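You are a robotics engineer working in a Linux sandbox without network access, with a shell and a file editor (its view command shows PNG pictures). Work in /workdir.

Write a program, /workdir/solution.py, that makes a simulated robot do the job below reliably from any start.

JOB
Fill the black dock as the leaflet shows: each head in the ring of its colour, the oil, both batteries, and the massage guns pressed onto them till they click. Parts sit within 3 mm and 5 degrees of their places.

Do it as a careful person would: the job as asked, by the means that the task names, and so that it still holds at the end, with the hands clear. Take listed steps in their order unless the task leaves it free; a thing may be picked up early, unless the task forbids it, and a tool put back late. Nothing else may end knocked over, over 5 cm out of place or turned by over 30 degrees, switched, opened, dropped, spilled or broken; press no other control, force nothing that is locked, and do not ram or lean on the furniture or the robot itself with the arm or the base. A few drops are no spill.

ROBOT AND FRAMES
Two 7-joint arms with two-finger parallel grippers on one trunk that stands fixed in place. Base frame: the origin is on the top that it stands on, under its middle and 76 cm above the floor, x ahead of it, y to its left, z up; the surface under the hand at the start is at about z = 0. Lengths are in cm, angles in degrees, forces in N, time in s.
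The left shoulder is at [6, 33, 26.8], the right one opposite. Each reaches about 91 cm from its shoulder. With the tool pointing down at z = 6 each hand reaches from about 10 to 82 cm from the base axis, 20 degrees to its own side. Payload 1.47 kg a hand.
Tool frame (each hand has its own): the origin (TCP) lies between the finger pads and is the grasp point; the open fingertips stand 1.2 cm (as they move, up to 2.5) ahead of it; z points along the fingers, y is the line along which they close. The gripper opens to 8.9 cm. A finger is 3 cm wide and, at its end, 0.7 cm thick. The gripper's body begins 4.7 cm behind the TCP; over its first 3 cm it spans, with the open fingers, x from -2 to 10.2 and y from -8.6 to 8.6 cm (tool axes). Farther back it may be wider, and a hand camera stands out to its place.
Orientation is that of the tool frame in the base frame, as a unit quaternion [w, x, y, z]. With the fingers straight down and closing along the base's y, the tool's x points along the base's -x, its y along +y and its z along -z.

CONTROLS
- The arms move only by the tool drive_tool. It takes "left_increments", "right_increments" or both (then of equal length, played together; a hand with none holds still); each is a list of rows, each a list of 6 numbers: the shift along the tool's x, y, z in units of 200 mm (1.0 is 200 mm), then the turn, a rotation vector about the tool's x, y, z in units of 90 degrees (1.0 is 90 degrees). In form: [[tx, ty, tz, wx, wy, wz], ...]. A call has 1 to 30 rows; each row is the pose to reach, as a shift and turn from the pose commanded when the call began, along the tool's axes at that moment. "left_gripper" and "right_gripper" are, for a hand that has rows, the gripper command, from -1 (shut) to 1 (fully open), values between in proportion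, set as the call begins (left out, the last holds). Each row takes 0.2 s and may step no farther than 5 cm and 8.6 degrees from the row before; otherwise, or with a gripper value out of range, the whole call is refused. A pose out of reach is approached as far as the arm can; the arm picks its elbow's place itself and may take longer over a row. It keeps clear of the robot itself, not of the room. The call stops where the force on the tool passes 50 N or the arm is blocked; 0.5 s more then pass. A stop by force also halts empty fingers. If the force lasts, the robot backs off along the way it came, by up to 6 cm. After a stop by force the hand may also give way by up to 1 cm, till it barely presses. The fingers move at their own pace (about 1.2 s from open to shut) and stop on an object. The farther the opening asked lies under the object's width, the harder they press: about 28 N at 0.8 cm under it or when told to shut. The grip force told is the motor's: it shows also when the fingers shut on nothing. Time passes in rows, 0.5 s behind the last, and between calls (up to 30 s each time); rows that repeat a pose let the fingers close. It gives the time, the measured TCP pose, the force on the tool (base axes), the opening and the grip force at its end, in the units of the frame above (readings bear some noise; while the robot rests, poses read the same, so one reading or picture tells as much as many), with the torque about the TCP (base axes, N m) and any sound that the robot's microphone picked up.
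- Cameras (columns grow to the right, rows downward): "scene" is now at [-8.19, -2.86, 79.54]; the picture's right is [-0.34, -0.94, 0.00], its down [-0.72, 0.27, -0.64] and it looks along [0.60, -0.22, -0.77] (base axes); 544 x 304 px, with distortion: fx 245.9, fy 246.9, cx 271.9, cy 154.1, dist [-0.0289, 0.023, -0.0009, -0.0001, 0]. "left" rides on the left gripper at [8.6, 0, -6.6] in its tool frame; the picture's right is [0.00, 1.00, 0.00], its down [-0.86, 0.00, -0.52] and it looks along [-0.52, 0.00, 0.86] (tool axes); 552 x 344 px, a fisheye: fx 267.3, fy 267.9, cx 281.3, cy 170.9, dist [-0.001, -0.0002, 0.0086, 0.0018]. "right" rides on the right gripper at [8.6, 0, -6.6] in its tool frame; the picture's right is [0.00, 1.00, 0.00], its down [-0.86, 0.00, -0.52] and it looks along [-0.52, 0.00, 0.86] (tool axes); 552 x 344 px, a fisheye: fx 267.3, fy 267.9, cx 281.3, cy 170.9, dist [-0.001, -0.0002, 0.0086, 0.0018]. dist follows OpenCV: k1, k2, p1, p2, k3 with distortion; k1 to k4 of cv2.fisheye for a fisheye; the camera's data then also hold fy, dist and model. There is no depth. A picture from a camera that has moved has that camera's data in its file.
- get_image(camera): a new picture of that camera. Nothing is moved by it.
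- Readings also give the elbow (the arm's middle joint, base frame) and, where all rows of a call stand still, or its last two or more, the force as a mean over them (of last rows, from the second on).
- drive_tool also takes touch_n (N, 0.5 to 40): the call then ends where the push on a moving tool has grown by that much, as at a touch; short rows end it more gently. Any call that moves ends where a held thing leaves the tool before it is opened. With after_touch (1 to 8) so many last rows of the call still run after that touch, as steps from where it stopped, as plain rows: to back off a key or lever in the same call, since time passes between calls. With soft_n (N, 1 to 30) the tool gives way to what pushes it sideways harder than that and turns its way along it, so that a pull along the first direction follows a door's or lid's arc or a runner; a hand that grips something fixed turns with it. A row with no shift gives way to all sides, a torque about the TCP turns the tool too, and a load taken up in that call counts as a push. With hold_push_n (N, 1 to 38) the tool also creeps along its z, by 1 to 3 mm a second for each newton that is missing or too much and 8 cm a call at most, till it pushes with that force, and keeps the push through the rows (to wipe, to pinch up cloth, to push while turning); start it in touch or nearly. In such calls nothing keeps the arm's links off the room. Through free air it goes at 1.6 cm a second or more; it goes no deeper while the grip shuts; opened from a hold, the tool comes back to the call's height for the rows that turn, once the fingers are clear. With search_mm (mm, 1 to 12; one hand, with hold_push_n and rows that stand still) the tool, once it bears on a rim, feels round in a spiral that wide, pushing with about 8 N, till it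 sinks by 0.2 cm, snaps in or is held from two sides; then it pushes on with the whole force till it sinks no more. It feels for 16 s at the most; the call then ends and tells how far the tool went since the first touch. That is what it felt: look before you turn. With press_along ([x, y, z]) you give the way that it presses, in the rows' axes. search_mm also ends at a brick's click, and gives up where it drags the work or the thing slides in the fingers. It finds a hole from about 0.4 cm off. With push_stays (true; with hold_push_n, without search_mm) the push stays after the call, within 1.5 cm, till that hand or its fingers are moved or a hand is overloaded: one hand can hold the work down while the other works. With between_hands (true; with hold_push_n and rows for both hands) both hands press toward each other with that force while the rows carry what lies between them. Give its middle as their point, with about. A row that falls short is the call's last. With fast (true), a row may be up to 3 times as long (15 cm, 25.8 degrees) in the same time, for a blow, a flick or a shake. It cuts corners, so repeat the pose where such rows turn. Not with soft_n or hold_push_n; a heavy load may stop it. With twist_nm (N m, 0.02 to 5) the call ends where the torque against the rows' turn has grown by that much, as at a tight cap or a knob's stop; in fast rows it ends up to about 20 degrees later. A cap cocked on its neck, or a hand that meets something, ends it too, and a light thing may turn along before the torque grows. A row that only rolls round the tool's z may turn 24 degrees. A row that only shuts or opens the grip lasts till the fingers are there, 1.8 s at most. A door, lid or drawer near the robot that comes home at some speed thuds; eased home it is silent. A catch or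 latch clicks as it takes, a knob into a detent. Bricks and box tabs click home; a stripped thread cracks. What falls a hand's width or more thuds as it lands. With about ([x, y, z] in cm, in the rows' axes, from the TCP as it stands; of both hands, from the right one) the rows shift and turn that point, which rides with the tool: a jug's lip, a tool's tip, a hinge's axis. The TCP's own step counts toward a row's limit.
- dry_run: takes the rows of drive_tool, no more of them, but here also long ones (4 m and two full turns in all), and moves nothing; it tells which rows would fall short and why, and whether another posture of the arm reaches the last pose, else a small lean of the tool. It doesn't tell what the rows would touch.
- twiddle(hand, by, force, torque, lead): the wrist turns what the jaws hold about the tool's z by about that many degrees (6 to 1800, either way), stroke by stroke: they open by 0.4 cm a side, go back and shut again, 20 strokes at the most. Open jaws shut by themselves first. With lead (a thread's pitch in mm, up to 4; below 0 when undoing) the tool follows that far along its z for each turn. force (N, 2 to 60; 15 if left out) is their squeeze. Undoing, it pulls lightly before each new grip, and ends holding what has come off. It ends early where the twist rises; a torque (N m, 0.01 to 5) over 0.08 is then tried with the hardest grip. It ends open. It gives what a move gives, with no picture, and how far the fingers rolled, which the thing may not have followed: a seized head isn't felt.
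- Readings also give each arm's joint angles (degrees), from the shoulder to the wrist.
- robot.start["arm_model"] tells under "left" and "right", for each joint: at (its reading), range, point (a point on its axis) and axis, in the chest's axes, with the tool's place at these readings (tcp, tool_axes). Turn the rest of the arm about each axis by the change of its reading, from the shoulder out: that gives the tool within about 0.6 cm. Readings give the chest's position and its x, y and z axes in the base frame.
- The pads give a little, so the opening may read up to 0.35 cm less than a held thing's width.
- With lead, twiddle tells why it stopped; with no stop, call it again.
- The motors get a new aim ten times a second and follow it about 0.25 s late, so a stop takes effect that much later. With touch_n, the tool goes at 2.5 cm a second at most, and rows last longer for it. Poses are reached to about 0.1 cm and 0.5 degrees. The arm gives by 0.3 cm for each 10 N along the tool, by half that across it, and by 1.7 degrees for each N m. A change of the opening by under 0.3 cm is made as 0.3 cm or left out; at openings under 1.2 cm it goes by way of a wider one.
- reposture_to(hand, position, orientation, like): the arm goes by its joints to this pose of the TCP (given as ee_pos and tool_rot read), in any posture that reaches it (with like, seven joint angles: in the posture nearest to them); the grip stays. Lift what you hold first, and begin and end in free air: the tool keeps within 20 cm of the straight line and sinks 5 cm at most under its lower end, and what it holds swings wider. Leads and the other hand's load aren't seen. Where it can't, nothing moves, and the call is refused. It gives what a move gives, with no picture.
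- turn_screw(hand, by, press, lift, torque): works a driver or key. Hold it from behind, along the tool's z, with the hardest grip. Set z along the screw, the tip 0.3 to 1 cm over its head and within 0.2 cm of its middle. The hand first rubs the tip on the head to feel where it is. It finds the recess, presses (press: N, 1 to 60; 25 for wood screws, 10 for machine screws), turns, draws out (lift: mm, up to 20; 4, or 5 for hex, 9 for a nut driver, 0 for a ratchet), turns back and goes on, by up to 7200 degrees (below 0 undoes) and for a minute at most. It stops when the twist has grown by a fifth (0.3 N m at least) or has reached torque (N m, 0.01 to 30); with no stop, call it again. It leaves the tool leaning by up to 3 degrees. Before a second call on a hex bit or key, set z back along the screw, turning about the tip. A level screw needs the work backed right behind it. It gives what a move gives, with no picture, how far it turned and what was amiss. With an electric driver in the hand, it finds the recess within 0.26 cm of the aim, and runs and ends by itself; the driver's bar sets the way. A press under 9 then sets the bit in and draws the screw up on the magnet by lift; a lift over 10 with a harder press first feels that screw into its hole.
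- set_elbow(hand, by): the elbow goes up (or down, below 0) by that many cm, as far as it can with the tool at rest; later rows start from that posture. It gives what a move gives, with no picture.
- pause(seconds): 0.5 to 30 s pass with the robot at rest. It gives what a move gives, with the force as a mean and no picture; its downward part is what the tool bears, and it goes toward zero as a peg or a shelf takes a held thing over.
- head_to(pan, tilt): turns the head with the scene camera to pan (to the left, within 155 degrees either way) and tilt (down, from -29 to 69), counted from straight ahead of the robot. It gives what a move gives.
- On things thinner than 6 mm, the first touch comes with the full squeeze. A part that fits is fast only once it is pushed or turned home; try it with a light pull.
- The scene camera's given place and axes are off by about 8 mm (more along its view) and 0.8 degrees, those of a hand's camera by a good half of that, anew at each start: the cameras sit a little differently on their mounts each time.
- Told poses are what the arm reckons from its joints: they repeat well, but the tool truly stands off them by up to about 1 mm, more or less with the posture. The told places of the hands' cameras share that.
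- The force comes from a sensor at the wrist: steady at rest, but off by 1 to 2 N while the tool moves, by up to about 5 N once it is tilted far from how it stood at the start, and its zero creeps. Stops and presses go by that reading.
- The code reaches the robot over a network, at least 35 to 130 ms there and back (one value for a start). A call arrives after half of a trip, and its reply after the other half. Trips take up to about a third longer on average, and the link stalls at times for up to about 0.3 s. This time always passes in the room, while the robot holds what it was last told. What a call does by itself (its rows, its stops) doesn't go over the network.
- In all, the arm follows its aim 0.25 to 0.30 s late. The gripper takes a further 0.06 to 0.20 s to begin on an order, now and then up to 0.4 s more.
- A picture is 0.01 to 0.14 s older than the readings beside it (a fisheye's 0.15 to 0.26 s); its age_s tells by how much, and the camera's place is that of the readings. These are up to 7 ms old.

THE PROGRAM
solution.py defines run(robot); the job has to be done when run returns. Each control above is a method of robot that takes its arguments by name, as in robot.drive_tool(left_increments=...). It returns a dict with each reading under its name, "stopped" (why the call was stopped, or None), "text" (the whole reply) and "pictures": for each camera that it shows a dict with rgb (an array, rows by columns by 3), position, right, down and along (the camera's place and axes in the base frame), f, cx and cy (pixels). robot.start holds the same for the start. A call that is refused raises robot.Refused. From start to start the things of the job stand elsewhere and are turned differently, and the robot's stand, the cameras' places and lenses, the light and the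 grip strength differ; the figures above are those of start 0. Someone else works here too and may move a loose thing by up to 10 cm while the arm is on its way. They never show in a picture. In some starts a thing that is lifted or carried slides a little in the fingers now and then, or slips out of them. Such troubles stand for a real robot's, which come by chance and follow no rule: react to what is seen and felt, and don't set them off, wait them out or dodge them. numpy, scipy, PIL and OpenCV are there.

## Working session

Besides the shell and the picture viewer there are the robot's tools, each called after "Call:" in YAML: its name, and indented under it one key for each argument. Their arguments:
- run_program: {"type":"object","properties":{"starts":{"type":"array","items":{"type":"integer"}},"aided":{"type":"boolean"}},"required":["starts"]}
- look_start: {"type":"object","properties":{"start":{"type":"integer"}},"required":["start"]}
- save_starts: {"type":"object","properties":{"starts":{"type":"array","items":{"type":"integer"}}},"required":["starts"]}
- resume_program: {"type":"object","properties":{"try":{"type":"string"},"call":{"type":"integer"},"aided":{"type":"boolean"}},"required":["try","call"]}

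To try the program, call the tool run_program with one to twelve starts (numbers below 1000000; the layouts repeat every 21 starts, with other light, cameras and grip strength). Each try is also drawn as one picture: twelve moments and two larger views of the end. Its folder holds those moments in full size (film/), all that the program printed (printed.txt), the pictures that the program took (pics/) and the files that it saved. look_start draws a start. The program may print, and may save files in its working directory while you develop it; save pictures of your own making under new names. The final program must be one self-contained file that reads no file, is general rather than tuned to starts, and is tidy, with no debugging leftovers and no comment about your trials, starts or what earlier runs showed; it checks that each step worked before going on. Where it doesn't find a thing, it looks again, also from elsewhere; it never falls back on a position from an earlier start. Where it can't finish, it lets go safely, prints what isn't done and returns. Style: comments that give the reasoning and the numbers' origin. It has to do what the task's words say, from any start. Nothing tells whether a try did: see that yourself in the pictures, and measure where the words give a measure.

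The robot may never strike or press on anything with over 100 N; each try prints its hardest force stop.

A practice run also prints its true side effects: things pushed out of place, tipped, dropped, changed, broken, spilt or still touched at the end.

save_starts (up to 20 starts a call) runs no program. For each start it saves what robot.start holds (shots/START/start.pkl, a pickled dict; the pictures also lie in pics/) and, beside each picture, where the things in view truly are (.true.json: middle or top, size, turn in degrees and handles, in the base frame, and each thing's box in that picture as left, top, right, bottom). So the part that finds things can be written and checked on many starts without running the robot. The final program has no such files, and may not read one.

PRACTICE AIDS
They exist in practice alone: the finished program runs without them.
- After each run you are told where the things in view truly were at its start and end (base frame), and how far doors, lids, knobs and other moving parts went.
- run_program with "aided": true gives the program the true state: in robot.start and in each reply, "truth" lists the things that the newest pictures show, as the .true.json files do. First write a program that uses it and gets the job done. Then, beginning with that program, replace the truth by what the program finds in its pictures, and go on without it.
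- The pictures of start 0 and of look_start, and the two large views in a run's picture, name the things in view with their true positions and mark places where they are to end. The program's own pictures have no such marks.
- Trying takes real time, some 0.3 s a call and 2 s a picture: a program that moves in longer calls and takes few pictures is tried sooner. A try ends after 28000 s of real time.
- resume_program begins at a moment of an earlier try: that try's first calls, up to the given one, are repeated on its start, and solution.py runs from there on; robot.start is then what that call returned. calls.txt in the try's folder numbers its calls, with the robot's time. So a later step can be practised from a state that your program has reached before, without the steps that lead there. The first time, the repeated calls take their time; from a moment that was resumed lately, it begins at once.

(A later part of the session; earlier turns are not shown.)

```bash
cd /workdir && cat src/d_vision.py
```

```text
# ---------------------------------------------------------------------------------------------
# Seeing with the hand cameras. Colours tell roughly where a thing is; fitting its outline to the
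# picture's edges then places it to a few tenths of a millimetre.
# ---------------------------------------------------------------------------------------------

# Hue from, hue to and least saturation of the bright colours. The table's wood has a hue of
# about 38 and a saturation under 0.5.
HUES = {'red': (-20, 12, 0.4), 'orange': (12, 36, 0.62), 'yellow': (36, 70, 0.58),
        'green': (95, 156, 0.3), 'teal': (156, 198, 0.28), 'blue': (200, 245, 0.36),
        'purple': (248, 315, 0.24)}
LABELS = ['unseen', 'wood', 'black', 'dark', 'light', 'white', *HUES]
# How well each label of a pixel goes with a thing's colour, in light and in shade.
LOOKS = {'black': {'black': 1, 'dark': 0.85}, 'slate': {'dark': 1, 'black': 0.9, 'light': 0.6},
         'grey': {'light': 1, 'white': 1, 'dark': 1}, 'tray': {'light': 1, 'white': 1, 'dark': 1},
         'steel': {'light': 1, 'white': 1, 'dark': 1, 'black': 1, 'wood': 0.5},
         'white': {'white': 1, 'light': 0.75, 'dark': 0.3},
         'paper': {'light': 1, 'white': 1, 'dark': 0.9, 'black': 0.8}, 'table': {'wood': 1},
         **{colour: {colour: 1} for colour in HUES}}
MATCH = {colour: np.array([looks.get(label, 0) for label in LABELS])
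         for colour, looks in LOOKS.items()}
LIT_WOOD = np.array([1.0, 0.89, 0.69])      # the table's colour where the grey trays look grey
TABLE = ((20, -95), (76, 45))               # the part of the table that the arms can work on
FIELD = 295                                 # pixels from the centre: beyond is the fisheye's rim


def on_table(points):
    return ((points[:, :2] > TABLE[0]) & (points[:, :2] < TABLE[1])).all(1)


def thinned(points, spacing):
    return points[np.unique(np.round(points / spacing), axis=0, return_index=True)[1]]


def balanced(picture, tally):
    """The picture freed of its camera's cast and exposure, with the lit wood as the reference.

    A cast can make grey look like wood. But most pixels are of one of these two tints, and no
    cast changes the step between them. tally counts the tints in all of a camera's pictures.
    """
    rgb = picture.astype(np.float32) / 255
    sample = cv2.resize(rgb, None, fx=0.25, fy=0.25, interpolation=cv2.INTER_AREA).reshape(-1, 3)
    sample = sample[sample.min(1) > 0.3 * np.median(sample)]
    tints = np.log(sample[:, :1] / sample[:, 1:])
    tally += np.histogram2d(*tints.T, bins=[TINTS, TINTS])[0]
    counts = cv2.GaussianBlur(tally, (0, 0), 1)
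    step = np.round(-np.log(LIT_WOOD[1:]) / (TINTS[1] - TINTS[0])).astype(int)
    pairs = counts * np.roll(counts, step, (0, 1))
    wood_tint = TINTS[list(np.unravel_index(pairs.argmax(), pairs.shape))]
    wood = sample[np.linalg.norm(tints - wood_tint, axis=1) < 0.15]
    if len(wood) < 150:     # hardly any table shows, so the exposure goes by the lighter pixels
        lit = np.percentile(sample, 80) / np.exp([0, *wood_tint])
    else:
        lit = np.median(wood[wood[:, 0] >= np.percentile(wood[:, 0], 60)], axis=0)
    return rgb * (LIT_WOOD / lit).astype(np.float32)


def label_pixels(rgb):
    hue, saturation, value = cv2.split(cv2.cvtColor(cv2.GaussianBlur(rgb, (0, 0), 0.7),
                                                    cv2.COLOR_RGB2HSV))
    # A white part is hardly lighter than a tray, so it is told by outshining what lies round it.
    around = cv2.medianBlur(np.clip(value * 150, 0, 255).astype(np.uint8), 81) / 150
    tests = {colour: ((hue - low) % 360 < high - low) & (saturation > least) & (value > 0.16)
             for colour, (low, high, least) in HUES.items()}
    tests.update(black=value < 0.3, wood=(abs(hue - 38) < 25) & (saturation > 0.21),
                 dark=value < 0.6, white=value > 1.14 * around)
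    return np.select(list(tests.values()), [LABELS.index(name) for name in tests],
                     LABELS.index('light'))


class View:
    """A picture from a hand's camera, with what that hand hides in it."""

    def __init__(self, picture, arm):
        self.arm, self.tool = arm, arm.tool
        self.rgb = balanced(picture['rgb'], arm.tints)
        self.labels = label_pixels(self.rgb)
        axes = Rotation.from_matrix(np.array([picture[k] for k in ('right', 'down', 'along')]).T)
        self.told = pose(picture['position'], axes.as_matrix())
        self.focal = np.array([picture['f'], picture['fy']])
        self.middle = np.array([picture['cx'], picture['cy']])
        self.lens = np.array(picture['dist'], float)
        self.blockers = [Thing('fingers', arm.tool, gripper(round(arm.opening * 10))[0])]
        if arm.load:
            self.blockers.append(Thing(arm.load.kind, arm.tool @ arm.hold))

    @property
    def camera(self):
        return self.told @ self.arm.mount

    @property
    def eye(self):
        return self.camera[:3, 3]

    def project(self, points):
        local = apply(inverse(self.camera), points)
        off_axis = np.hypot(local[..., 0], local[..., 1]) + 1e-9
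        angle = np.arctan2(off_axis, local[..., 2])
        bent = angle * np.polyval([*self.lens[::-1], 1], angle * angle)
        return local[..., :2] * (bent / off_axis)[..., None] * self.focal + self.middle

    def rays(self, pixels):
        flat = (pixels - self.middle) / self.focal
        bent = np.linalg.norm(flat, axis=1, keepdims=True)
        angle = bent / np.polyval([*self.lens[::-1], 1], bent * bent)
        return np.c_[unit(flat) * np.sin(angle), np.cos(angle)] @ self.camera[:3, :3].T

    def shows(self, pixels):
        # The gripper's body fills the lowest rows.
        height, width = self.labels.shape
        return ((pixels > 5).all(-1) & (pixels < (width - 6, height - 20)).all(-1)
                & (np.linalg.norm(pixels - self.middle, axis=-1) < FIELD))

    def labels_at(self, points):
        pixels = self.project(points)
        shown = self.shows(pixels)
        x, y = np.moveaxis(np.where(shown[..., None], pixels + 0.5, 0).astype(int), -1, 0)
        return self.labels[y, x] * shown

    def cast(self, points, things):
        """Where the line of sight to each point first meets a thing: distance, solid, colour."""
        rays = unit(points - self.eye)
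        depth = np.full(len(rays), np.inf)
        solids = np.full(len(rays), None)
        for thing in things:
            to_centre = thing.centre - self.eye
            near = np.flatnonzero(to_centre @ to_centre - (rays @ to_centre) ** 2
                                  < thing.shape.radius ** 2)
            if len(near):
                eye, local = apply(inverse(thing.pose), self.eye), rays[near] @ thing.pose[:3, :3]
                for solid in thing.shape.solids:
                    entry = solid.entry(eye, local)
                    nearer = entry < depth[near]
                    depth[near[nearer]], solids[near[nearer]] = entry[nearer], solid
        return depth, solids, np.array([s.colour if s else 'nothing' for s in solids], object)

    def without(self, things, but=()):
        """The view with the pixels blanked that these things account for, but for some colours."""
        height, width = self.labels.shape
        grid = np.stack(np.meshgrid(np.arange(1.5, width, 4), np.arange(1.5, height, 4)), -1)
        met = self.cast(self.eye + self.rays(grid.reshape(-1, 2)), things)[2]
        covered = np.uint8(~np.isin(met, ['nothing', *but])).reshape(grid.shape[:2])
        covered = cv2.resize(covered, (width, height), interpolation=cv2.INTER_NEAREST)
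        view = copy.copy(self)
        view.labels = np.where(cv2.dilate(covered, np.ones((5, 5), np.uint8)), 0, self.labels)
        return view

    def scene_for(self, thing, scene):
        hand = self.blockers[:1] if thing is self.arm.load else self.blockers
        return [thing] + hand + [other for other in scene if other is not thing]

    def outline(self, thing, scene):
        """Points where the thing's visible colours end, the outward normals there, the colours."""
        eye = apply(inverse(thing.pose), self.eye)
        points, normals, owners = [], [], []
        for solid in thing.shape.solids:
            sight = unit(solid.centre - eye)
            across = unit(np.cross(sight, (0.3, 0.5, 0.8)))
            rays = solid.corners - eye
            flat = (rays @ np.c_[across, np.cross(sight, across)]
                    / np.maximum(rays @ sight, 1e-3)[:, None])
            starts = solid.corners[cv2.convexHull(np.float32(flat), returnPoints=False)[:, 0]]
            ends = np.roll(starts, -1, 0)
            planes = np.cross(unit(starts - eye), unit(ends - eye))
            lengths = np.linalg.norm(planes, axis=1) * self.focal[0]
            total = np.cumsum(lengths)
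            at = np.arange(0, total[-1], max(2.5, total[-1] / 130))
            side = np.searchsorted(total, at, 'right')
            part = ((total[side] - at) / lengths[side])[:, None]
            points.append(starts[side] * part + ends[side] * (1 - part))
            normals.append(unit(planes[side]) * -np.sign(planes[side] @ sight)[:, None])
            owners += [solid] * len(side)
        points = apply(thing.pose, np.vstack(points))
        normals, owners = np.vstack(normals) @ thing.pose[:3, :3].T, np.array(owners)
        shown = self.shows(self.project(points))
        points, normals, owners = points[shown], normals[shown], owners[shown]
        pixel = normals * np.linalg.norm(points - self.eye, axis=1, keepdims=True) / self.focal[0]
        _, solids, colours = self.cast(np.r_[points - 0.7 * pixel, points + 2 * pixel],
                                       self.scene_for(thing, scene))
        inside, outside = np.split(colours, 2)
        keep = ((solids[:len(points)] == owners) & (inside != outside) & (outside != 'robot')
                & (inside != '') & (outside != ''))
        return points[keep], normals[keep], inside[keep]

    def edges(self, points, normals, colours, reach):
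        """Seeks an edge along each normal, within reach pixels, that has the colour on its inside.

        Returns its offset in pixels, its strength, and the pixels that a cm makes there.
        """
        pixels = self.project(points)
        outward = (self.project(points + 0.01 * normals) - pixels) / 0.01
        scale = np.linalg.norm(outward, axis=1)
        outward /= scale[:, None]
        offsets = np.arange(-reach - 2.25, reach + 2.3, 0.5)
        line = pixels[:, None] + outward[:, None] * offsets[:, None]
        sideways = outward[:, None, ::-1] * (1, -1)
        profile = sum(cv2.remap(self.rgb, (line + k * sideways).astype(np.float32), None,
                                cv2.INTER_CUBIC) for k in (-1, 0, 1)) / 3
        strength = np.linalg.norm(profile[:, 3:] - profile[:, :-3], axis=2)
        labels = cv2.remap(self.labels.astype(np.uint8), line.astype(np.float32), None,
                           cv2.INTER_NEAREST)
        inside = np.take_along_axis(np.array([MATCH[colour] for colour in colours]), labels, 1)
        offsets = offsets[:-3] + 0.75
        behind, beyond = (inside.take(np.arange(len(offsets)) + k, 1, mode='clip') for k in (-2, 7))
        # Where a hue goes on beyond an edge, that is only a face in shade.
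        beyond = beyond * np.isin(colours, list(HUES))[:, None]
        merit = strength * (0.25 + behind) * (1 - 0.8 * beyond)
        merit *= np.exp(-0.8 * (offsets / reach) ** 2)
        rows, best = np.arange(len(points)), merit.argmax(1)
        for _ in range(3):
            best = np.clip(best, 1, len(offsets) - 2)
            before, peak, after = (strength[rows, best + k] for k in (-1, 0, 1))
            found = offsets[best] + 0.5 * np.clip(
                0.5 * (before - after) / np.minimum(before - 2 * peak + after, -1e-6), -1, 1)
            best = best + (after > peak) - (before > peak).astype(int)
        return found, peak, scale


def nudge(changes):
    """The pose of a shift and a rotation vector; also for many at once."""
    poses = np.tile(np.eye(4), (*changes.shape[:-1], 1, 1))
    poses[..., :3, 3] = changes[..., :3]
    poses[..., :3, :3] = Rotation.from_rotvec(changes[..., 3:]).as_matrix()
    return poses


class Belief:
    """Where a thing is expected, and how far it may be off: cm and degrees along the given axes."""

    def __init__(self, thing, shifts, turns, axes=np.eye(3), centre=None):
        self.thing, self.expected = thing, thing.pose
        self.pivot = thing.shape.centre if centre is None else centre
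        self.weights = np.kron(np.eye(2), axes.T) / np.r_[shifts, np.radians(turns)][:, None]

    def error(self):
        return np.r_[apply(self.thing.pose, self.pivot) - apply(self.expected, self.pivot),
                     spin(self.thing.pose @ inverse(self.expected))]


def sliding(thing, rise=1e-3):
    return Belief(thing, (2, 2, rise), (1e-3, 1e-3, 15))


def tumbled(thing):
    return Belief(thing, (2, 2, 1), (15, 15, 15))


# The hands' cameras sit some 0.4 cm and 0.5 degrees off their told places.
MOUNT_WEIGHTS = np.diag(1 / np.r_[[0.4] * 3, np.radians([0.5] * 3)])
EDGE_NOISE = 1.0    # pixels; well above one point's scatter, as neighbours share their errors


def fit(beliefs, views, scene, reaches=(8, 5, 3, 2), calibrate=None):
    """Moves things till their outlines lie on the pictures' edges (Gauss-Newton).

    calibrate: an arm whose camera's mount is fitted along with them.
    """
    size = 6 * len(beliefs) + 6
    for reach in reaches:
        slopes, offsets, weights = [np.zeros((0, size))], [[]], [[]]
        priors, errors = np.eye(size), np.zeros(size)
        for i, belief in enumerate(beliefs):
            own = slice(6 * i, 6 * i + 6)
            priors[own, own], errors[own] = belief.weights, belief.error()
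            pivot = apply(belief.thing.pose, belief.pivot)
            for view in views:
                points, normals, colours = view.outline(belief.thing, scene)
                if len(points) == 0:
                    continue
                offset, strength, scale = view.edges(points, normals, colours, reach)
                slope = np.zeros((len(points), size))
                slope[:, own] = np.c_[normals, np.cross(points - pivot, normals)]
                if view.arm is calibrate:
                    axes, levers = view.camera[:3, :3], np.cross(points - view.eye, normals)
                    slope[:, -6:] = -np.c_[normals @ axes, levers @ axes]
                slopes.append(slope * scale[:, None])
                offsets.append(offset)
                weights.append(np.clip(strength / 0.2, 0, 1) ** 2 / EDGE_NOISE ** 2)
        if calibrate:
            priors[-6:, -6:] = MOUNT_WEIGHTS
            errors[-6:] = np.r_[calibrate.mount[:3, 3], spin(calibrate.mount)]
        slopes, offsets, weights = np.vstack(slopes), np.hstack(offsets), np.hstack(weights)
        stiffness, change = priors.T @ priors, np.zeros(size)
        for width in np.geomspace(reach, max(reach / 6, 0.5), 6):
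            trust = slopes.T * weights / (1 + ((offsets - slopes @ change) / width) ** 2)
            change = np.linalg.solve(trust @ slopes + stiffness,
                                     trust @ offsets - stiffness @ errors)
        for belief, step in zip(beliefs, change.reshape(-1, 6)):
            pivot = pose(apply(belief.thing.pose, belief.pivot))
            belief.thing.move_to(pivot @ nudge(step) @ inverse(pivot) @ belief.thing.pose)
        if calibrate:
            calibrate.mount = calibrate.mount @ nudge(change[-6:])


# Things that are really there score 0.5 to 0.9, mistaken ones seldom over 0.4.
LIKELY, CERTAIN = 0.4, 0.55


def judge(thing, views, scene, share=0.4):
    """How well the pictures bear a thing out (0 to 1), and how many show that share of it."""
    points, normals, colours = thing.shape.marks
    points, normals = apply(thing.pose, points), normals @ thing.pose[:3, :3].T
    matches, hits, witnesses = [], [], 0
    for view in views:
        facing = np.sum(normals * unit(view.eye - points), 1) > 0.3
        labels = view.labels_at(points)
        depth = view.cast(points, view.scene_for(thing, scene))[0]
        seen = facing & (labels > 0) & (depth > np.linalg.norm(points - view.eye, axis=1) - 0.1)
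        witnesses += seen.sum() > share * facing.sum()
        matches += [MATCH[colour][label] for colour, label in zip(colours[seen], labels[seen])]
        rim, outward, inside = view.outline(thing, scene)
        if len(rim):
            offset, strength, scale = view.edges(rim, outward, inside, 3)
            beyond = np.array(LABELS)[view.labels_at(rim + 4 * outward / scale[:, None])]
            goes_on = (beyond == inside) & np.isin(beyond, list(HUES))
            hits += list((abs(offset) < 0.7 + 0.04 * scale) & (strength > 0.07) & ~goes_on)
    if not matches or not hits:
        return 0, 0
    return np.mean(matches) * np.mean(hits), witnesses


def colour_scores(shape, poses, views, every=1):
    """For many poses at once: do the shape's colours show, and does its key colour end with it?"""
    points, normals, colours = (values[::every] for values in shape.marks)
    halo, halo_normals = (values[::every] for values in shape.halo)
    axes, origins = poses[:, :3, :3].transpose(0, 2, 1), poses[:, None, :3, 3]
    match = np.array([MATCH[colour] for colour in colours]) ** 3     # favours the plain cases
    gain, seen, spill, rims = np.zeros((4, len(poses)))
    for view in views:
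        sight = np.einsum('hij,hj->hi', axes, unit(view.eye - apply_all(poses, shape.centre)))
        facing, labels = np.maximum(sight @ normals.T, 0), view.labels_at(points @ axes + origins)
        gain += (facing * match[np.arange(len(points)), labels]).sum(1)
        seen += (facing * np.where(labels > 0, 1, 0.3)).sum(1)
        labels = view.labels_at(halo @ axes + origins)
        rim = (abs(sight @ halo_normals.T + 0.15) < 0.5) & (labels > 0)
        spill += (rim & (MATCH[shape.key][labels] == 1)).sum(1)
        rims += rim.sum(1)
    return gain / (seen + 1e-6) * (1 - spill / (rims + 1))


def polish(belief, views, spreads=(0.3, 0.2, 0.12, 0.07)):
    """Moves a thing to where its colours match best, in ever smaller shares of its leeway."""
    thing, draw = belief.thing, np.random.default_rng(0)
    for spread in spreads:
        pivot = pose(apply(thing.pose, belief.pivot))
        steps = np.linalg.solve(belief.weights, draw.normal(0, spread, (6, 60))).T
        poses = pivot @ nudge(np.vstack([np.zeros(6), steps])) @ inverse(pivot) @ thing.pose
        thing.move_to(poses[colour_scores(thing.shape, poses, views).argmax()])
    return thing.pose


def guesses(shape, rest, views, scene):
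    """Poses in which the shape, lying so, would put its key colour on pixels of that colour."""
    points, normals, colours = shape.skin
    keyed = (colours == shape.key) & ((normals @ rest[:3, :3].T)[:, 2] > 0.2)
    anchor = apply(rest, (points[keyed] if keyed.any() else points).mean(0))
    height = anchor[2] - apply(rest, shape.corners)[:, 2].min()
    found, draw = [], np.random.default_rng(0)
    for view in views:
        rays = view.rays(np.argwhere(MATCH[shape.key][view.labels] == 1)[:, ::-1])
        rays = rays[rays[:, 2] < -0.3]
        spots = view.eye + rays * (height - view.eye[2]) / rays[:, 2:]
        # Scattering closes the gaps that glare and other colours leave.
        spots[:, :2] += draw.normal(0, 0.1 * shape.radius, (len(spots), 2))
        spots = thinned(spots[on_table(spots)], 2 * shape.spacing)
        floors = floor_under(spots, scene)
        found.append(spots + (spots - view.eye) * (floors / (height - view.eye[2]))[:, None])
    spots = thinned(np.vstack(found), 2 * shape.spacing)
    yaws = shape.yaws or range(0, (shape.period if abs(rest[2, 2]) > 0.99 else 360) or 1, 15)
    poses = np.array([turn(Z, yaw) @ pose(-anchor) @ rest for yaw in yaws])
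    poses = np.repeat(poses[None], len(spots), 0)
    poses[..., :3, 3] += spots[:, None]
    return poses.reshape(-1, 4, 4)


def likeliest(shape, poses, views, count, least):
    """The few poses, well apart from each other, that the colours speak for most."""
    if len(poses) > 2000:
        rough = np.hstack([colour_scores(shape, batch, views, every=5)
                           for batch in np.array_split(poses, len(poses) // 2000)])
        poses = poses[np.argsort(-rough)[:2000]]
    scores, centres = colour_scores(shape, poses, views), apply_all(poses, shape.centre)
    found = []
    while len(found) < count and scores.max(initial=0) > least:
        best = scores.argmax()
        found.append(poses[best])
        # The product of two turns' matrices is over 2.4 where they differ by under 45 degrees.
        alike = np.einsum('hij,ij->h', poses[:, :3, :3], poses[best, :3, :3]) > 2.4
        scores[alike & (np.linalg.norm(centres - centres[best], axis=1) < 0.3 * shape.radius)] = 0
    return found


def calibrate_roughly(arm, views, dock, leeway):
    """Shifts a camera's mount so that its views, each by itself, see the dock in one place."""
    rows, shifts = [np.diag(0.1 / np.array([leeway, leeway, 1, 1, 1]))], [np.zeros(5)]
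    for view in views:
        seen = Thing('dock', dock.pose)
        polish(sliding(seen), [view], (0.4, 0.2, 0.1))
        fit([sliding(seen, rise=1)], [view], [], (8, 6, 4, 3, 2))
        score, witnesses = judge(seen, [view], [])
        if witnesses and score > LIKELY:
            rows.append(np.c_[np.eye(3, 2), -view.camera[:3, :3]])
            shifts.append(seen.centre - dock.centre)
    x, y, *mount = np.linalg.lstsq(np.vstack(rows), np.hstack(shifts), rcond=None)[0]
    dock.move_to(shifted(dock.pose, (x, y, 0)))
    arm.mount = arm.mount @ pose(mount)


def measure_hold(view, scene):
    """Fits the load anew. Tells whether it could be made out.

    One view tells its turn and its distance worse than the grip keeps them: as a rule it stays
    put or sinks straight down. So a swing about the pads, and then a slide aside, is believed
    only where it explains the picture clearly better.
    """
    arm, part, closing = view.arm, view.arm.load, view.tool[:3, 1]
    level = unit(np.cross(closing, Z))
    axes = np.c_[level, closing, np.cross(level, closing)]
    between_pads = apply(inverse(arm.hold), Z)
    unsure = LIKELY - 0.1       # the hand shades its load, which costs a white one this much
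    best, where = unsure, view.tool @ arm.hold
    for aside, swing, handicap in ((0.03, 0.05, 0), (0.03, 0.05, 0.03), (0.1, 15, 0.1),
                                   (1, 0.05, 0.12), (0.3, 70, 0.15)):
        part.pose = view.tool @ arm.hold
        roll = min(swing / 2, 2)
        belief = Belief(part, (aside, 0.08, 1), (roll, swing, roll), axes, between_pads)
        if handicap:
            polish(belief, [view], (0.8, 0.8, 0.5, 0.3, 0.2, 0.1, 0.05))
        fit([belief], [view], scene)
        score = judge(part, [view], scene)[0] - handicap
        if score > best:
            best, where = score, part.pose
    part.pose = view.blockers[1].pose = where
    arm.hold = inverse(view.tool) @ where
    return best > unsure
```

```bash
cd /workdir && cat src/e_world.py src/f_plan.py
```

```text
# ---------------------------------------------------------------------------------------------
# What is where.
# ---------------------------------------------------------------------------------------------

FURNISHINGS = ('dock', 'leaflet', 'tray')
CELL = 2                # the table is mapped in squares of this size
CELLS = np.stack(np.meshgrid(np.arange(14, 71, CELL), np.arange(-96, 61, CELL), 0.0), -1)[:, :, 0]
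CLUTTER_HEIGHT = 17     # the tallest other thing on the table is a storage box of 16 cm


def as_it_rests(thing, rise=1e-3):
    return tumbled(thing) if thing.tilt > 0.5 else sliding(thing, rise)


def misfit(part, place):
    """How far a part is from a place, in cm at its middle and in degrees; like turns are alike."""
    relative, period = inverse(place) @ part.pose, part.shape.period
    twist = abs(wrap(heading(relative[:3, 0]), period)) if period else 0
    return np.linalg.norm(part.centre - apply(place, part.shape.centre)), max(part.tilt, twist)


class World:
    def __init__(self):
        # In the order of the search: the oil's white cap would pass for the cushion, and a
        # battery's teal for a gun's band. Trays show best once what stands in them is known.
        self.everything = [Thing(kind, np.eye(4)) for kind in (
            'dock', 'leaflet', 'oil', 'battery', 'battery', 'gun', 'gun', 'ball', 'flat', 'bullet',
            'fork', 'wedge', 'cushion', 'tray', 'tray')]
        self.dock, self.leaflet = self.everything[:2]
        self.things = []                    # those whose place is known
        self.hunches = []                   # spots where a lost thing may have been seen
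        self.cluttered = np.zeros((0, 3))   # the cells that other things take up

    @property
    def lost(self):
        return [thing for thing in self.everything if thing not in self.things]

    @property
    def loose_parts(self):
        return [thing for thing in self.things
                if thing.kind not in FURNISHINGS and thing not in self.dock.riders]

    @property
    def clutter(self):
        """Points of all else that is in the way, but for where a known thing has come to be."""
        cells = self.cluttered
        if len(cells):
            cells = cells[self.footprints.query(cells)[0] > 6]
        # A leaflet that has not been made out may be any of them.
        heights = np.where((cells[:, :1] > TABLE[0][0]) & (self.leaflet in self.lost),
                           self.leaflet.shape.height, CLUTTER_HEIGHT)
        return np.vstack([cells + Z * heights * share for share in np.linspace(0.05, 1, 11)])

    @property
    def footprints(self):
        points = np.vstack([thing.points[::4] for thing in self.things] + [np.zeros(3)])
        return cKDTree(points * (1, 1, 0))

    def place(self, index):
        return self.dock.pose @ PLACES[index][1]

    def occupant(self, index):
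        return next((part for part in self.dock.riders if part.kind == PLACES[index][0]
                     and misfit(part, self.place(index))[0] < 2), None)

    def add(self, thing, docked=False):
        self.things = self.things + [thing] + thing.riders
        if docked:
            self.dock.riders = self.dock.riders + [thing]
        # A gun hides its battery, but could not sit at that height without it.
        if docked and thing.kind == 'gun':
            for battery in self.lost:
                if battery.kind == 'battery' and not self.battery_under(thing):
                    battery.pose = shifted(thing.pose, -Z * BATTERY_SHOULDER)
                    self.add(battery, docked)

    def battery_under(self, gun):
        return next((part for part in self.dock.riders if part.kind == 'battery'
                     and gap(part.pose, gun.pose)[0] < BATTERY_SHOULDER + 1), None)

    def seated(self, part, witnesses=2):
        """Is it in a place of its own, within the job's 0.3 cm and 5 degrees, as far as shows?

        A single view is unsure along its line of sight, and only tells a part that sits on a rim.
        """
        most_shift, most_angle = (0.4, 5) if witnesses > 1 else (1, 10)
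        misfits = [misfit(part, self.dock.pose @ place)
                   for kind, place in PLACES if kind == part.kind]
        return self.dock in self.things and any(shift < most_shift and angle < most_angle
                                                for shift, angle in misfits)

    def lose(self, thing):
        self.things = [other for other in self.things if other not in [thing] + thing.riders]
        self.dock.riders = [rider for rider in self.dock.riders if rider is not thing]

    def possible(self, thing):
        """Does the thing keep out of the table and of the others?"""
        points = apply(thing.pose, thing.shape.marks[0])
        if thing.kind in FURNISHINGS:
            overlap = np.mean(floor_under(points, self.things) > 0)
            return abs(thing.pose[2, 3]) < 1.5 and overlap < 0.05
        return points[:, 2].min() > -0.5 and all(
            np.mean(other.distance(points) < -0.1) < 0.1
            for other in self.things if other.kind not in FURNISHINGS)

    def ground(self):
        """Sets standing things exactly on what they stand on, which pins them in a single view."""
        for thing in sorted(self.things, key=lambda thing: thing.kind not in FURNISHINGS):
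            sink = -thing.pose[2, 3]
            if thing.kind not in FURNISHINGS:
                sink += floor_under(thing.pose[None, :3, 3], self.things)[0]
            if thing.kind in FURNISHINGS or (thing.tilt < 0.5 and abs(sink) < 0.6):
                thing.move_to(shifted(thing.pose, Z * sink))

    def trials(self, thing, rests, views, unexplained):
        """Fits the thing at its likeliest poses. Yields those that can be, with their scores."""
        shape, part = thing.shape, thing.kind not in FURNISHINGS
        first_round = rests[0] is shape.rests[0]
        poses = np.vstack([guesses(shape, rest, unexplained, self.things * part) for rest in rests])
        if part and first_round and self.dock in self.things:
            poses = np.vstack([poses, [self.place(index) for index in range(len(PLACES))]])
        # What a standing thing stands on may not be known yet, so it may rise by a tray's floor.
        starts = [polish(as_it_rests(Thing(thing.kind, start), 0.4), unexplained)
                  for start in likeliest(shape, poses, unexplained, 12, 0.12)]
        starts = likeliest(shape, np.reshape(starts, (-1, 4, 4)), unexplained, 5, 0.3)
        # It may also still be where it was last seen, with too much of it hidden for its colours.
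        for start in [thing.pose] * first_round + starts:
            thing.move_to(start)
            scene = self.things + thing.riders
            fit([as_it_rests(thing, 0.4)], views, scene, (10, 6, 4, 3, 2))
            score, witnesses = judge(thing, views, scene, 0.2 if thing.riders else 0.4)
            if witnesses >= min(2, len(views)) and self.possible(thing):
                yield score, thing.pose

    def search(self, views, target, things):
        """Looks for lost things in views of a target. Far from it, the proof must be stronger."""
        floors = ('slate', 'tray')      # these stay in the picture, as parts may lie on them
        off_parts = [view.without(view.blockers + self.things, floors) for view in views]
        for thing in things:
            if thing in self.things + self.dock.riders:     # those are found with the dock
                continue
            unexplained = off_parts
            if thing.kind in FURNISHINGS:
                unexplained = [view.without(self.things) for view in off_parts]
            last_seen, last_centre, score, best = thing.pose, thing.centre, 0, None
            for rests in (thing.shape.rests[:1], thing.shape.rests[1:]):
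                if rests and score < CERTAIN + 0.1:
                    trials = self.trials(thing, rests, views, unexplained)
                    score, best = max([(score, best), *trials], key=lambda trial: trial[0])
            if score > LIKELY:
                thing.move_to(best)
                if score > CERTAIN or np.linalg.norm((thing.centre - target)[:2]) < 18:
                    thing.false_alarms += np.linalg.norm(thing.centre - last_centre) < 0.5
                    self.add(thing, self.seated(thing))
                    off_parts = [view.without([thing] + thing.riders, floors) for view in off_parts]
                    continue
                self.hunches.append(thing.centre)
            thing.move_to(last_seen)
        self.ground()

    def check(self, views, target):
        """Fits anew what stands round a target, and tells whether all of it is still there."""
        known = self.things
        hidden = [self.battery_under(part) for part in self.dock.riders if part.kind == 'gun']
        for thing in known:
            if (thing not in self.things or thing in hidden + [self.leaflet]
                    or np.linalg.norm((thing.centre - target)[:2]) > 18):
                continue
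            before, docked = thing.pose, thing in self.dock.riders
            if docked:
                belief = Belief(thing, (0.1, 0.1, 0.1), (0.3, 0.3, 3))
            else:
                leeway = 0.3 if thing.tilt > 0.5 else 1e-3
                belief = Belief(thing, (0.5, 0.5, leeway), (12 * leeway, 12 * leeway, 5))
            fit([belief], views, self.things)
            score, witnesses = judge(thing, views, self.things)
            wrong = score < LIKELY or (docked and not self.seated(thing, witnesses))
            if docked or wrong or not witnesses:
                thing.move_to(before)
            # One view no longer counts against a thing that has been doubted twice for nothing.
            if wrong and witnesses > (thing.false_alarms > 1):
                self.lose(thing)
            elif witnesses > 1 and thing in self.loose_parts and self.seated(thing):
                self.lose(thing)
                self.add(thing, docked=True)
        return all(thing in self.things for thing in known)

    def aim(self, view):
        """Fits the dock to a view from over a hole, and tells whether it is still there.

        Just a corner of it may show, but that is the one that matters, and the camera's errors
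        are then the same for the hole as for the load.
        """
        belief = Belief(self.dock, (0.1, 0.1, 1e-3), (1e-3, 1e-3, 0.3))
        fit([belief], [view], self.things, (4, 3, 2))
        if judge(self.dock, [view], self.things)[0] < LIKELY and self.dock.false_alarms < 2:
            self.lose(self.dock)
        return self.dock in self.things

    def map_clutter(self, views):
        """Takes all of the table for cluttered that is neither seen bare nor by a known thing."""
        cells = CELLS.reshape(-1, 3)
        bare, seen = np.zeros((2, len(cells)))
        for view in views:
            labels = view.without(view.blockers + self.things).labels_at(cells)
            bare += labels == LABELS.index('wood')
            seen += labels > 0
        cluttered = (bare <= 0.5 * seen) & (self.footprints.query(cells)[0] > 3)
        # Specks are shadows or glare.
        cluttered = cv2.morphologyEx(cluttered.reshape(CELLS.shape[:2]).astype(np.uint8),
                                     cv2.MORPH_OPEN, np.ones((3, 3), np.uint8))
        self.cluttered = CELLS[cluttered > 0]


# ---------------------------------------------------------------------------------------------
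# Planning: how to hold a part so that it can be both taken and put down.
# ---------------------------------------------------------------------------------------------

# Where the pads may meet a part: the height on it, the direction in which they close (0: along
# its y, 90: along its x, None: any) and its width there. The lower grip on a gun, by its handle,
# serves to stand up one that lies.
CONTACTS = {'cushion': [(4.8, None, 3.4)], 'wedge': [(5.8, 90, 4.2)], 'fork': [(5.7, 90, 4.35)],
            'bullet': [(3.9, None, 2.4)], 'flat': [(4.4, None, 3.8)], 'ball': [(4.8, None, 4.15)],
            'oil': [(6.3, None, 3.4)], 'battery': [(4.4, 0, 4.0), (4.4, 90, 3.4)],
            'gun': [(BARREL_HEIGHT, 90, 5.0), (3.4, 0, 3.9)]}
# Where that point lies on the pads: how far from the fingertips, how far off their middle line,
# and the cost of it. A deep grip leaves a part room to slide; only a pad's corner can reach a
# small part that lies flat.
PAD_SPOTS = [(2.6, 0, 0), (1.9, 0, 10), (1.2, 0, 30), (0.7, 0, 80),
             (0.8, 0.8, 120), (0.8, -0.8, 120), (0.45, 1, 170), (0.45, -1, 170)]
SLACK = 1.4         # the fingers open this much wider than the part
STANDOFF = 7.0      # the empty hand comes and goes along its fingers, from this far back
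LIFT = 4.0          # a held part rises clear of holes and pegs, which are 2 cm deep
MOST_LEAN = 62      # a hand that leans farther comes too near the table
# A lying gun is taken from above and so goes onto its battery with the hand level.
DOCK_LEANS = {'standing': 47, 'lying': 100}
EASY = 140          # a plan that costs more has a shallow grip, a narrow gap or a steep lean


@functools.lru_cache(None)
def grips(kind):
    """Ways to hold a part: cost, the tool's pose in the part's frame, the width held.

    A gun may roll about its barrel. That shows only by its handle, which the barrel hides unless
    the hand leans so that its camera is lower.
    """
    return [(cost + 40 * (height == BARREL_HEIGHT and lean >= 0),
             pose(Z * height) @ turn(Z, yaw) @ turn(Y, lean) @ DOWN
             @ pose((aside, 0, depth - fingertip(width))), width)
            for height, closing, width in CONTACTS[kind]
            for yaw in (range(0, 360, 15) if closing is None else (closing, closing + 180))
            for lean in range(-135, 136, 15) for depth, aside, cost in PAD_SPOTS]


def lean_of(tool):
    return angle_between(tool[:3, 2], -Z)


class Station:
    """The hand at a part where it takes it or puts it down, with its ways there and back."""

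    def __init__(self, part, where, hold, width, taking):
        self.part, self.where, self.hold, self.width, self.taking = part, where, hold, width, taking
        self.tool = where @ inverse(hold)
        self.opening = min(width + SLACK, FULL_OPENING)

    @property
    def empty_way(self):
        return [self.tool @ pose(-Z * back) for back in np.linspace(0, STANDOFF, 6)]

    @property
    def loaded_way(self):
        return [shifted(self.tool, Z * up) for up in np.linspace(0, LIFT, 3)]

    @property
    def load(self):
        return apply(self.hold, self.part.shape.skin[0])

    def clearance(self, room):
        """The least gap on these ways between things and the hand, or the part that is put down."""
        part = Thing(self.part.kind, self.where)
        sweeps = [(p, gripper_points(self.opening)) for p in self.empty_way]
        sweeps += [(p, gripper_points(self.width)) for p in self.loaded_way]
        if not self.taking:     # all but the part's foot, which goes into a hole
            points = part.points
            sweeps.append((np.eye(4), points[points[:, 2] > points[:, 2].min() + 2.9]))
        least = np.inf
        for p, points in sweeps:
            if len(points) and least > 0:
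                least = min(least, room.clearance(apply(p, points)))
        # The open hand must also fit round the part itself; one that holds it has shown that.
        if self.taking and least > 0:
            least *= part.distance(apply(self.tool, gripper_points(self.opening))).min() > 0.25
        return max(least, 0)

    def crowding(self, room):
        """A cost for narrow gaps. It is endless for one within the error of seeing."""
        clearance = self.clearance(room.others)
        return 60 * max(1 - clearance, 0) if clearance > 0.12 else np.inf

    def route(self, arm, room, start=None):
        """The way here, and the pose and posture in which the hand leaves; or None."""
        if self.taking:
            onward = self.empty_way[::-1] + self.loaded_way
            route = arm.route(onward, room.whole, self.opening, None, start)
        else:
            onward = self.loaded_way[::-1] + self.empty_way
            route = arm.route(onward, room.others, self.width, self.load, start)
        return route and (route[0], (onward[-1], route[1]))


Rooms = collections.namedtuple('Rooms', 'whole others')     # with and without the part at hand
# Poses for a part, each with a cost, and how far the hand may lean there.
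Goals = collections.namedtuple('Goals', 'poses costs most_lean')


def cheapest(bounds, work_out, most_cost):
    """Yields (cost, station) by rising cost, given a lower bound for each cost.

    work_out gives the true pair for an index. That takes time, so it is put off till it matters.
    """
    queue = [(bound, i, None) for i, bound in enumerate(bounds) if bound < most_cost]
    heapq.heapify(queue)
    while queue:
        cost, i, station = heapq.heappop(queue)
        if station:
            yield cost, station
        else:
            cost, station = work_out(i)
            if cost < most_cost:
                heapq.heappush(queue, (cost, i, station))


def goal_costs(arm, hold, goals):
    tools = np.reshape(goals.poses, (-1, 4, 4)) @ inverse(hold)
    return np.where(-tools[:, 2, 2] > np.cos(np.radians(goals.most_lean)),
                    goals.costs + arm.strain(tools), np.inf)


def put_stations(arm, part, hold, width, goals, room):
    costs = goal_costs(arm, hold, goals)

    def work_out(i):
        station = Station(part, goals.poses[i], hold, width, taking=False)
        return costs[i] + station.crowding(room), station

    return cheapest(costs, work_out, np.inf)


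def way_to_put(arm, part, hold, width, goals, room, start=None):
    """The station at which to put a held part at one of the goals, and the way there."""
    for _, station in itertools.islice(put_stations(arm, part, hold, width, goals, room), 12):
        route = station.route(arm, room, start)
        if route:
            return station, route[0]
    return None


def way_to_take(arm, part, goals, room, failed, most_cost):
    """The station at which to take a part so that it can be put at one of the goals, and the way.

    failed: tool poses at which taking has gone wrong.
    """
    options = []
    for cost, grip, width in grips(part.kind):
        tool = part.pose @ grip
        if (lean_of(tool) < MOST_LEAN and abs(tool[2, 1]) < 0.45
                and not any(np.less(gap(tool, bad), (0.5, 10)).all() for bad in failed)):
            options.append((cost + arm.strain(tool)[0], inverse(grip), width))

    def work_out(i):
        cost, hold, width = options[i]
        station = Station(part, part.pose, hold, width, taking=True)
        cost += station.crowding(room)
        if cost < most_cost:
            cost += next(put_stations(arm, part, hold, width, goals, room), [np.inf])[0]
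        return cost, station

    bounds = [cost + goal_costs(arm, hold, goals).min(initial=np.inf) for cost, hold, _ in options]
    for _, station in itertools.islice(cheapest(bounds, work_out, most_cost), 60):
        route = station.route(arm, room)
        if route and way_to_put(arm, part, station.hold, station.width, goals, room, route[1]):
            return station, route[0]
    return None


def turns_of(where, period):
    """A pose, and its turns about the upright by which the part is as well placed."""
    return [pose(where[:3, 3]) @ turn(Z, yaw) @ pose(axes=where[:3, :3])
            for yaw in range(0, 360, period or 15)]


def free_spots(part, rests, dock, room, wanted):
    """Goals on the bare table, with room round them and the dock near, but off the wanted parts.

    They lie within easy reach of the right arm, as only that one gets to all of the dock.
    """
    shape, shoulder = part.shape, SHOULDERS['right']
    cells = CELLS[::2, ::2].reshape(-1, 3)
    reach = np.linalg.norm((cells - shoulder)[:, :2], axis=1)
    cells = cells[(reach > 38) & (reach < 60) & (cells[:, 0] > 30) & (cells[:, 1] < 16)]
    space = np.min([room.others.tree.query(cells + Z * height)[0] for height in (1, 8, 15)], axis=0)
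    to_part, to_dock, *to_wanted = (np.linalg.norm((cells - thing.centre)[:, :2], axis=1)
                                    for thing in [part, dock] + wanted)
    # The spot where the part is now has been found wanting.
    cost = (np.interp(to_part, (4, 8, 108), (60, 0, 50)) + to_dock / 2
            + 6 * np.maximum(11 - space, 0)
            + sum(15 * np.maximum(19 - distance, 0) for distance in to_wanted))
    poses, costs = [], []
    for rest, i in itertools.product(rests, [i for i in np.argsort(cost) if space[i] > 4][:8]):
        foot = apply(rest, shape.centre) * (1, 1, 0) + Z * apply(rest, shape.corners)[:, 2].min()
        for spot in turns_of(pose(cells[i]), 30):
            goal = spot @ pose(-foot) @ rest
            # A part that lies is stood up most easily if it lies across the arm's direction.
            if abs(goal[:2, 2] @ unit((cells[i] - shoulder)[:2])) < 0.5:
                poses.append(goal)
                costs.append(cost[i])
    return Goals(poses, costs, MOST_LEAN)
```

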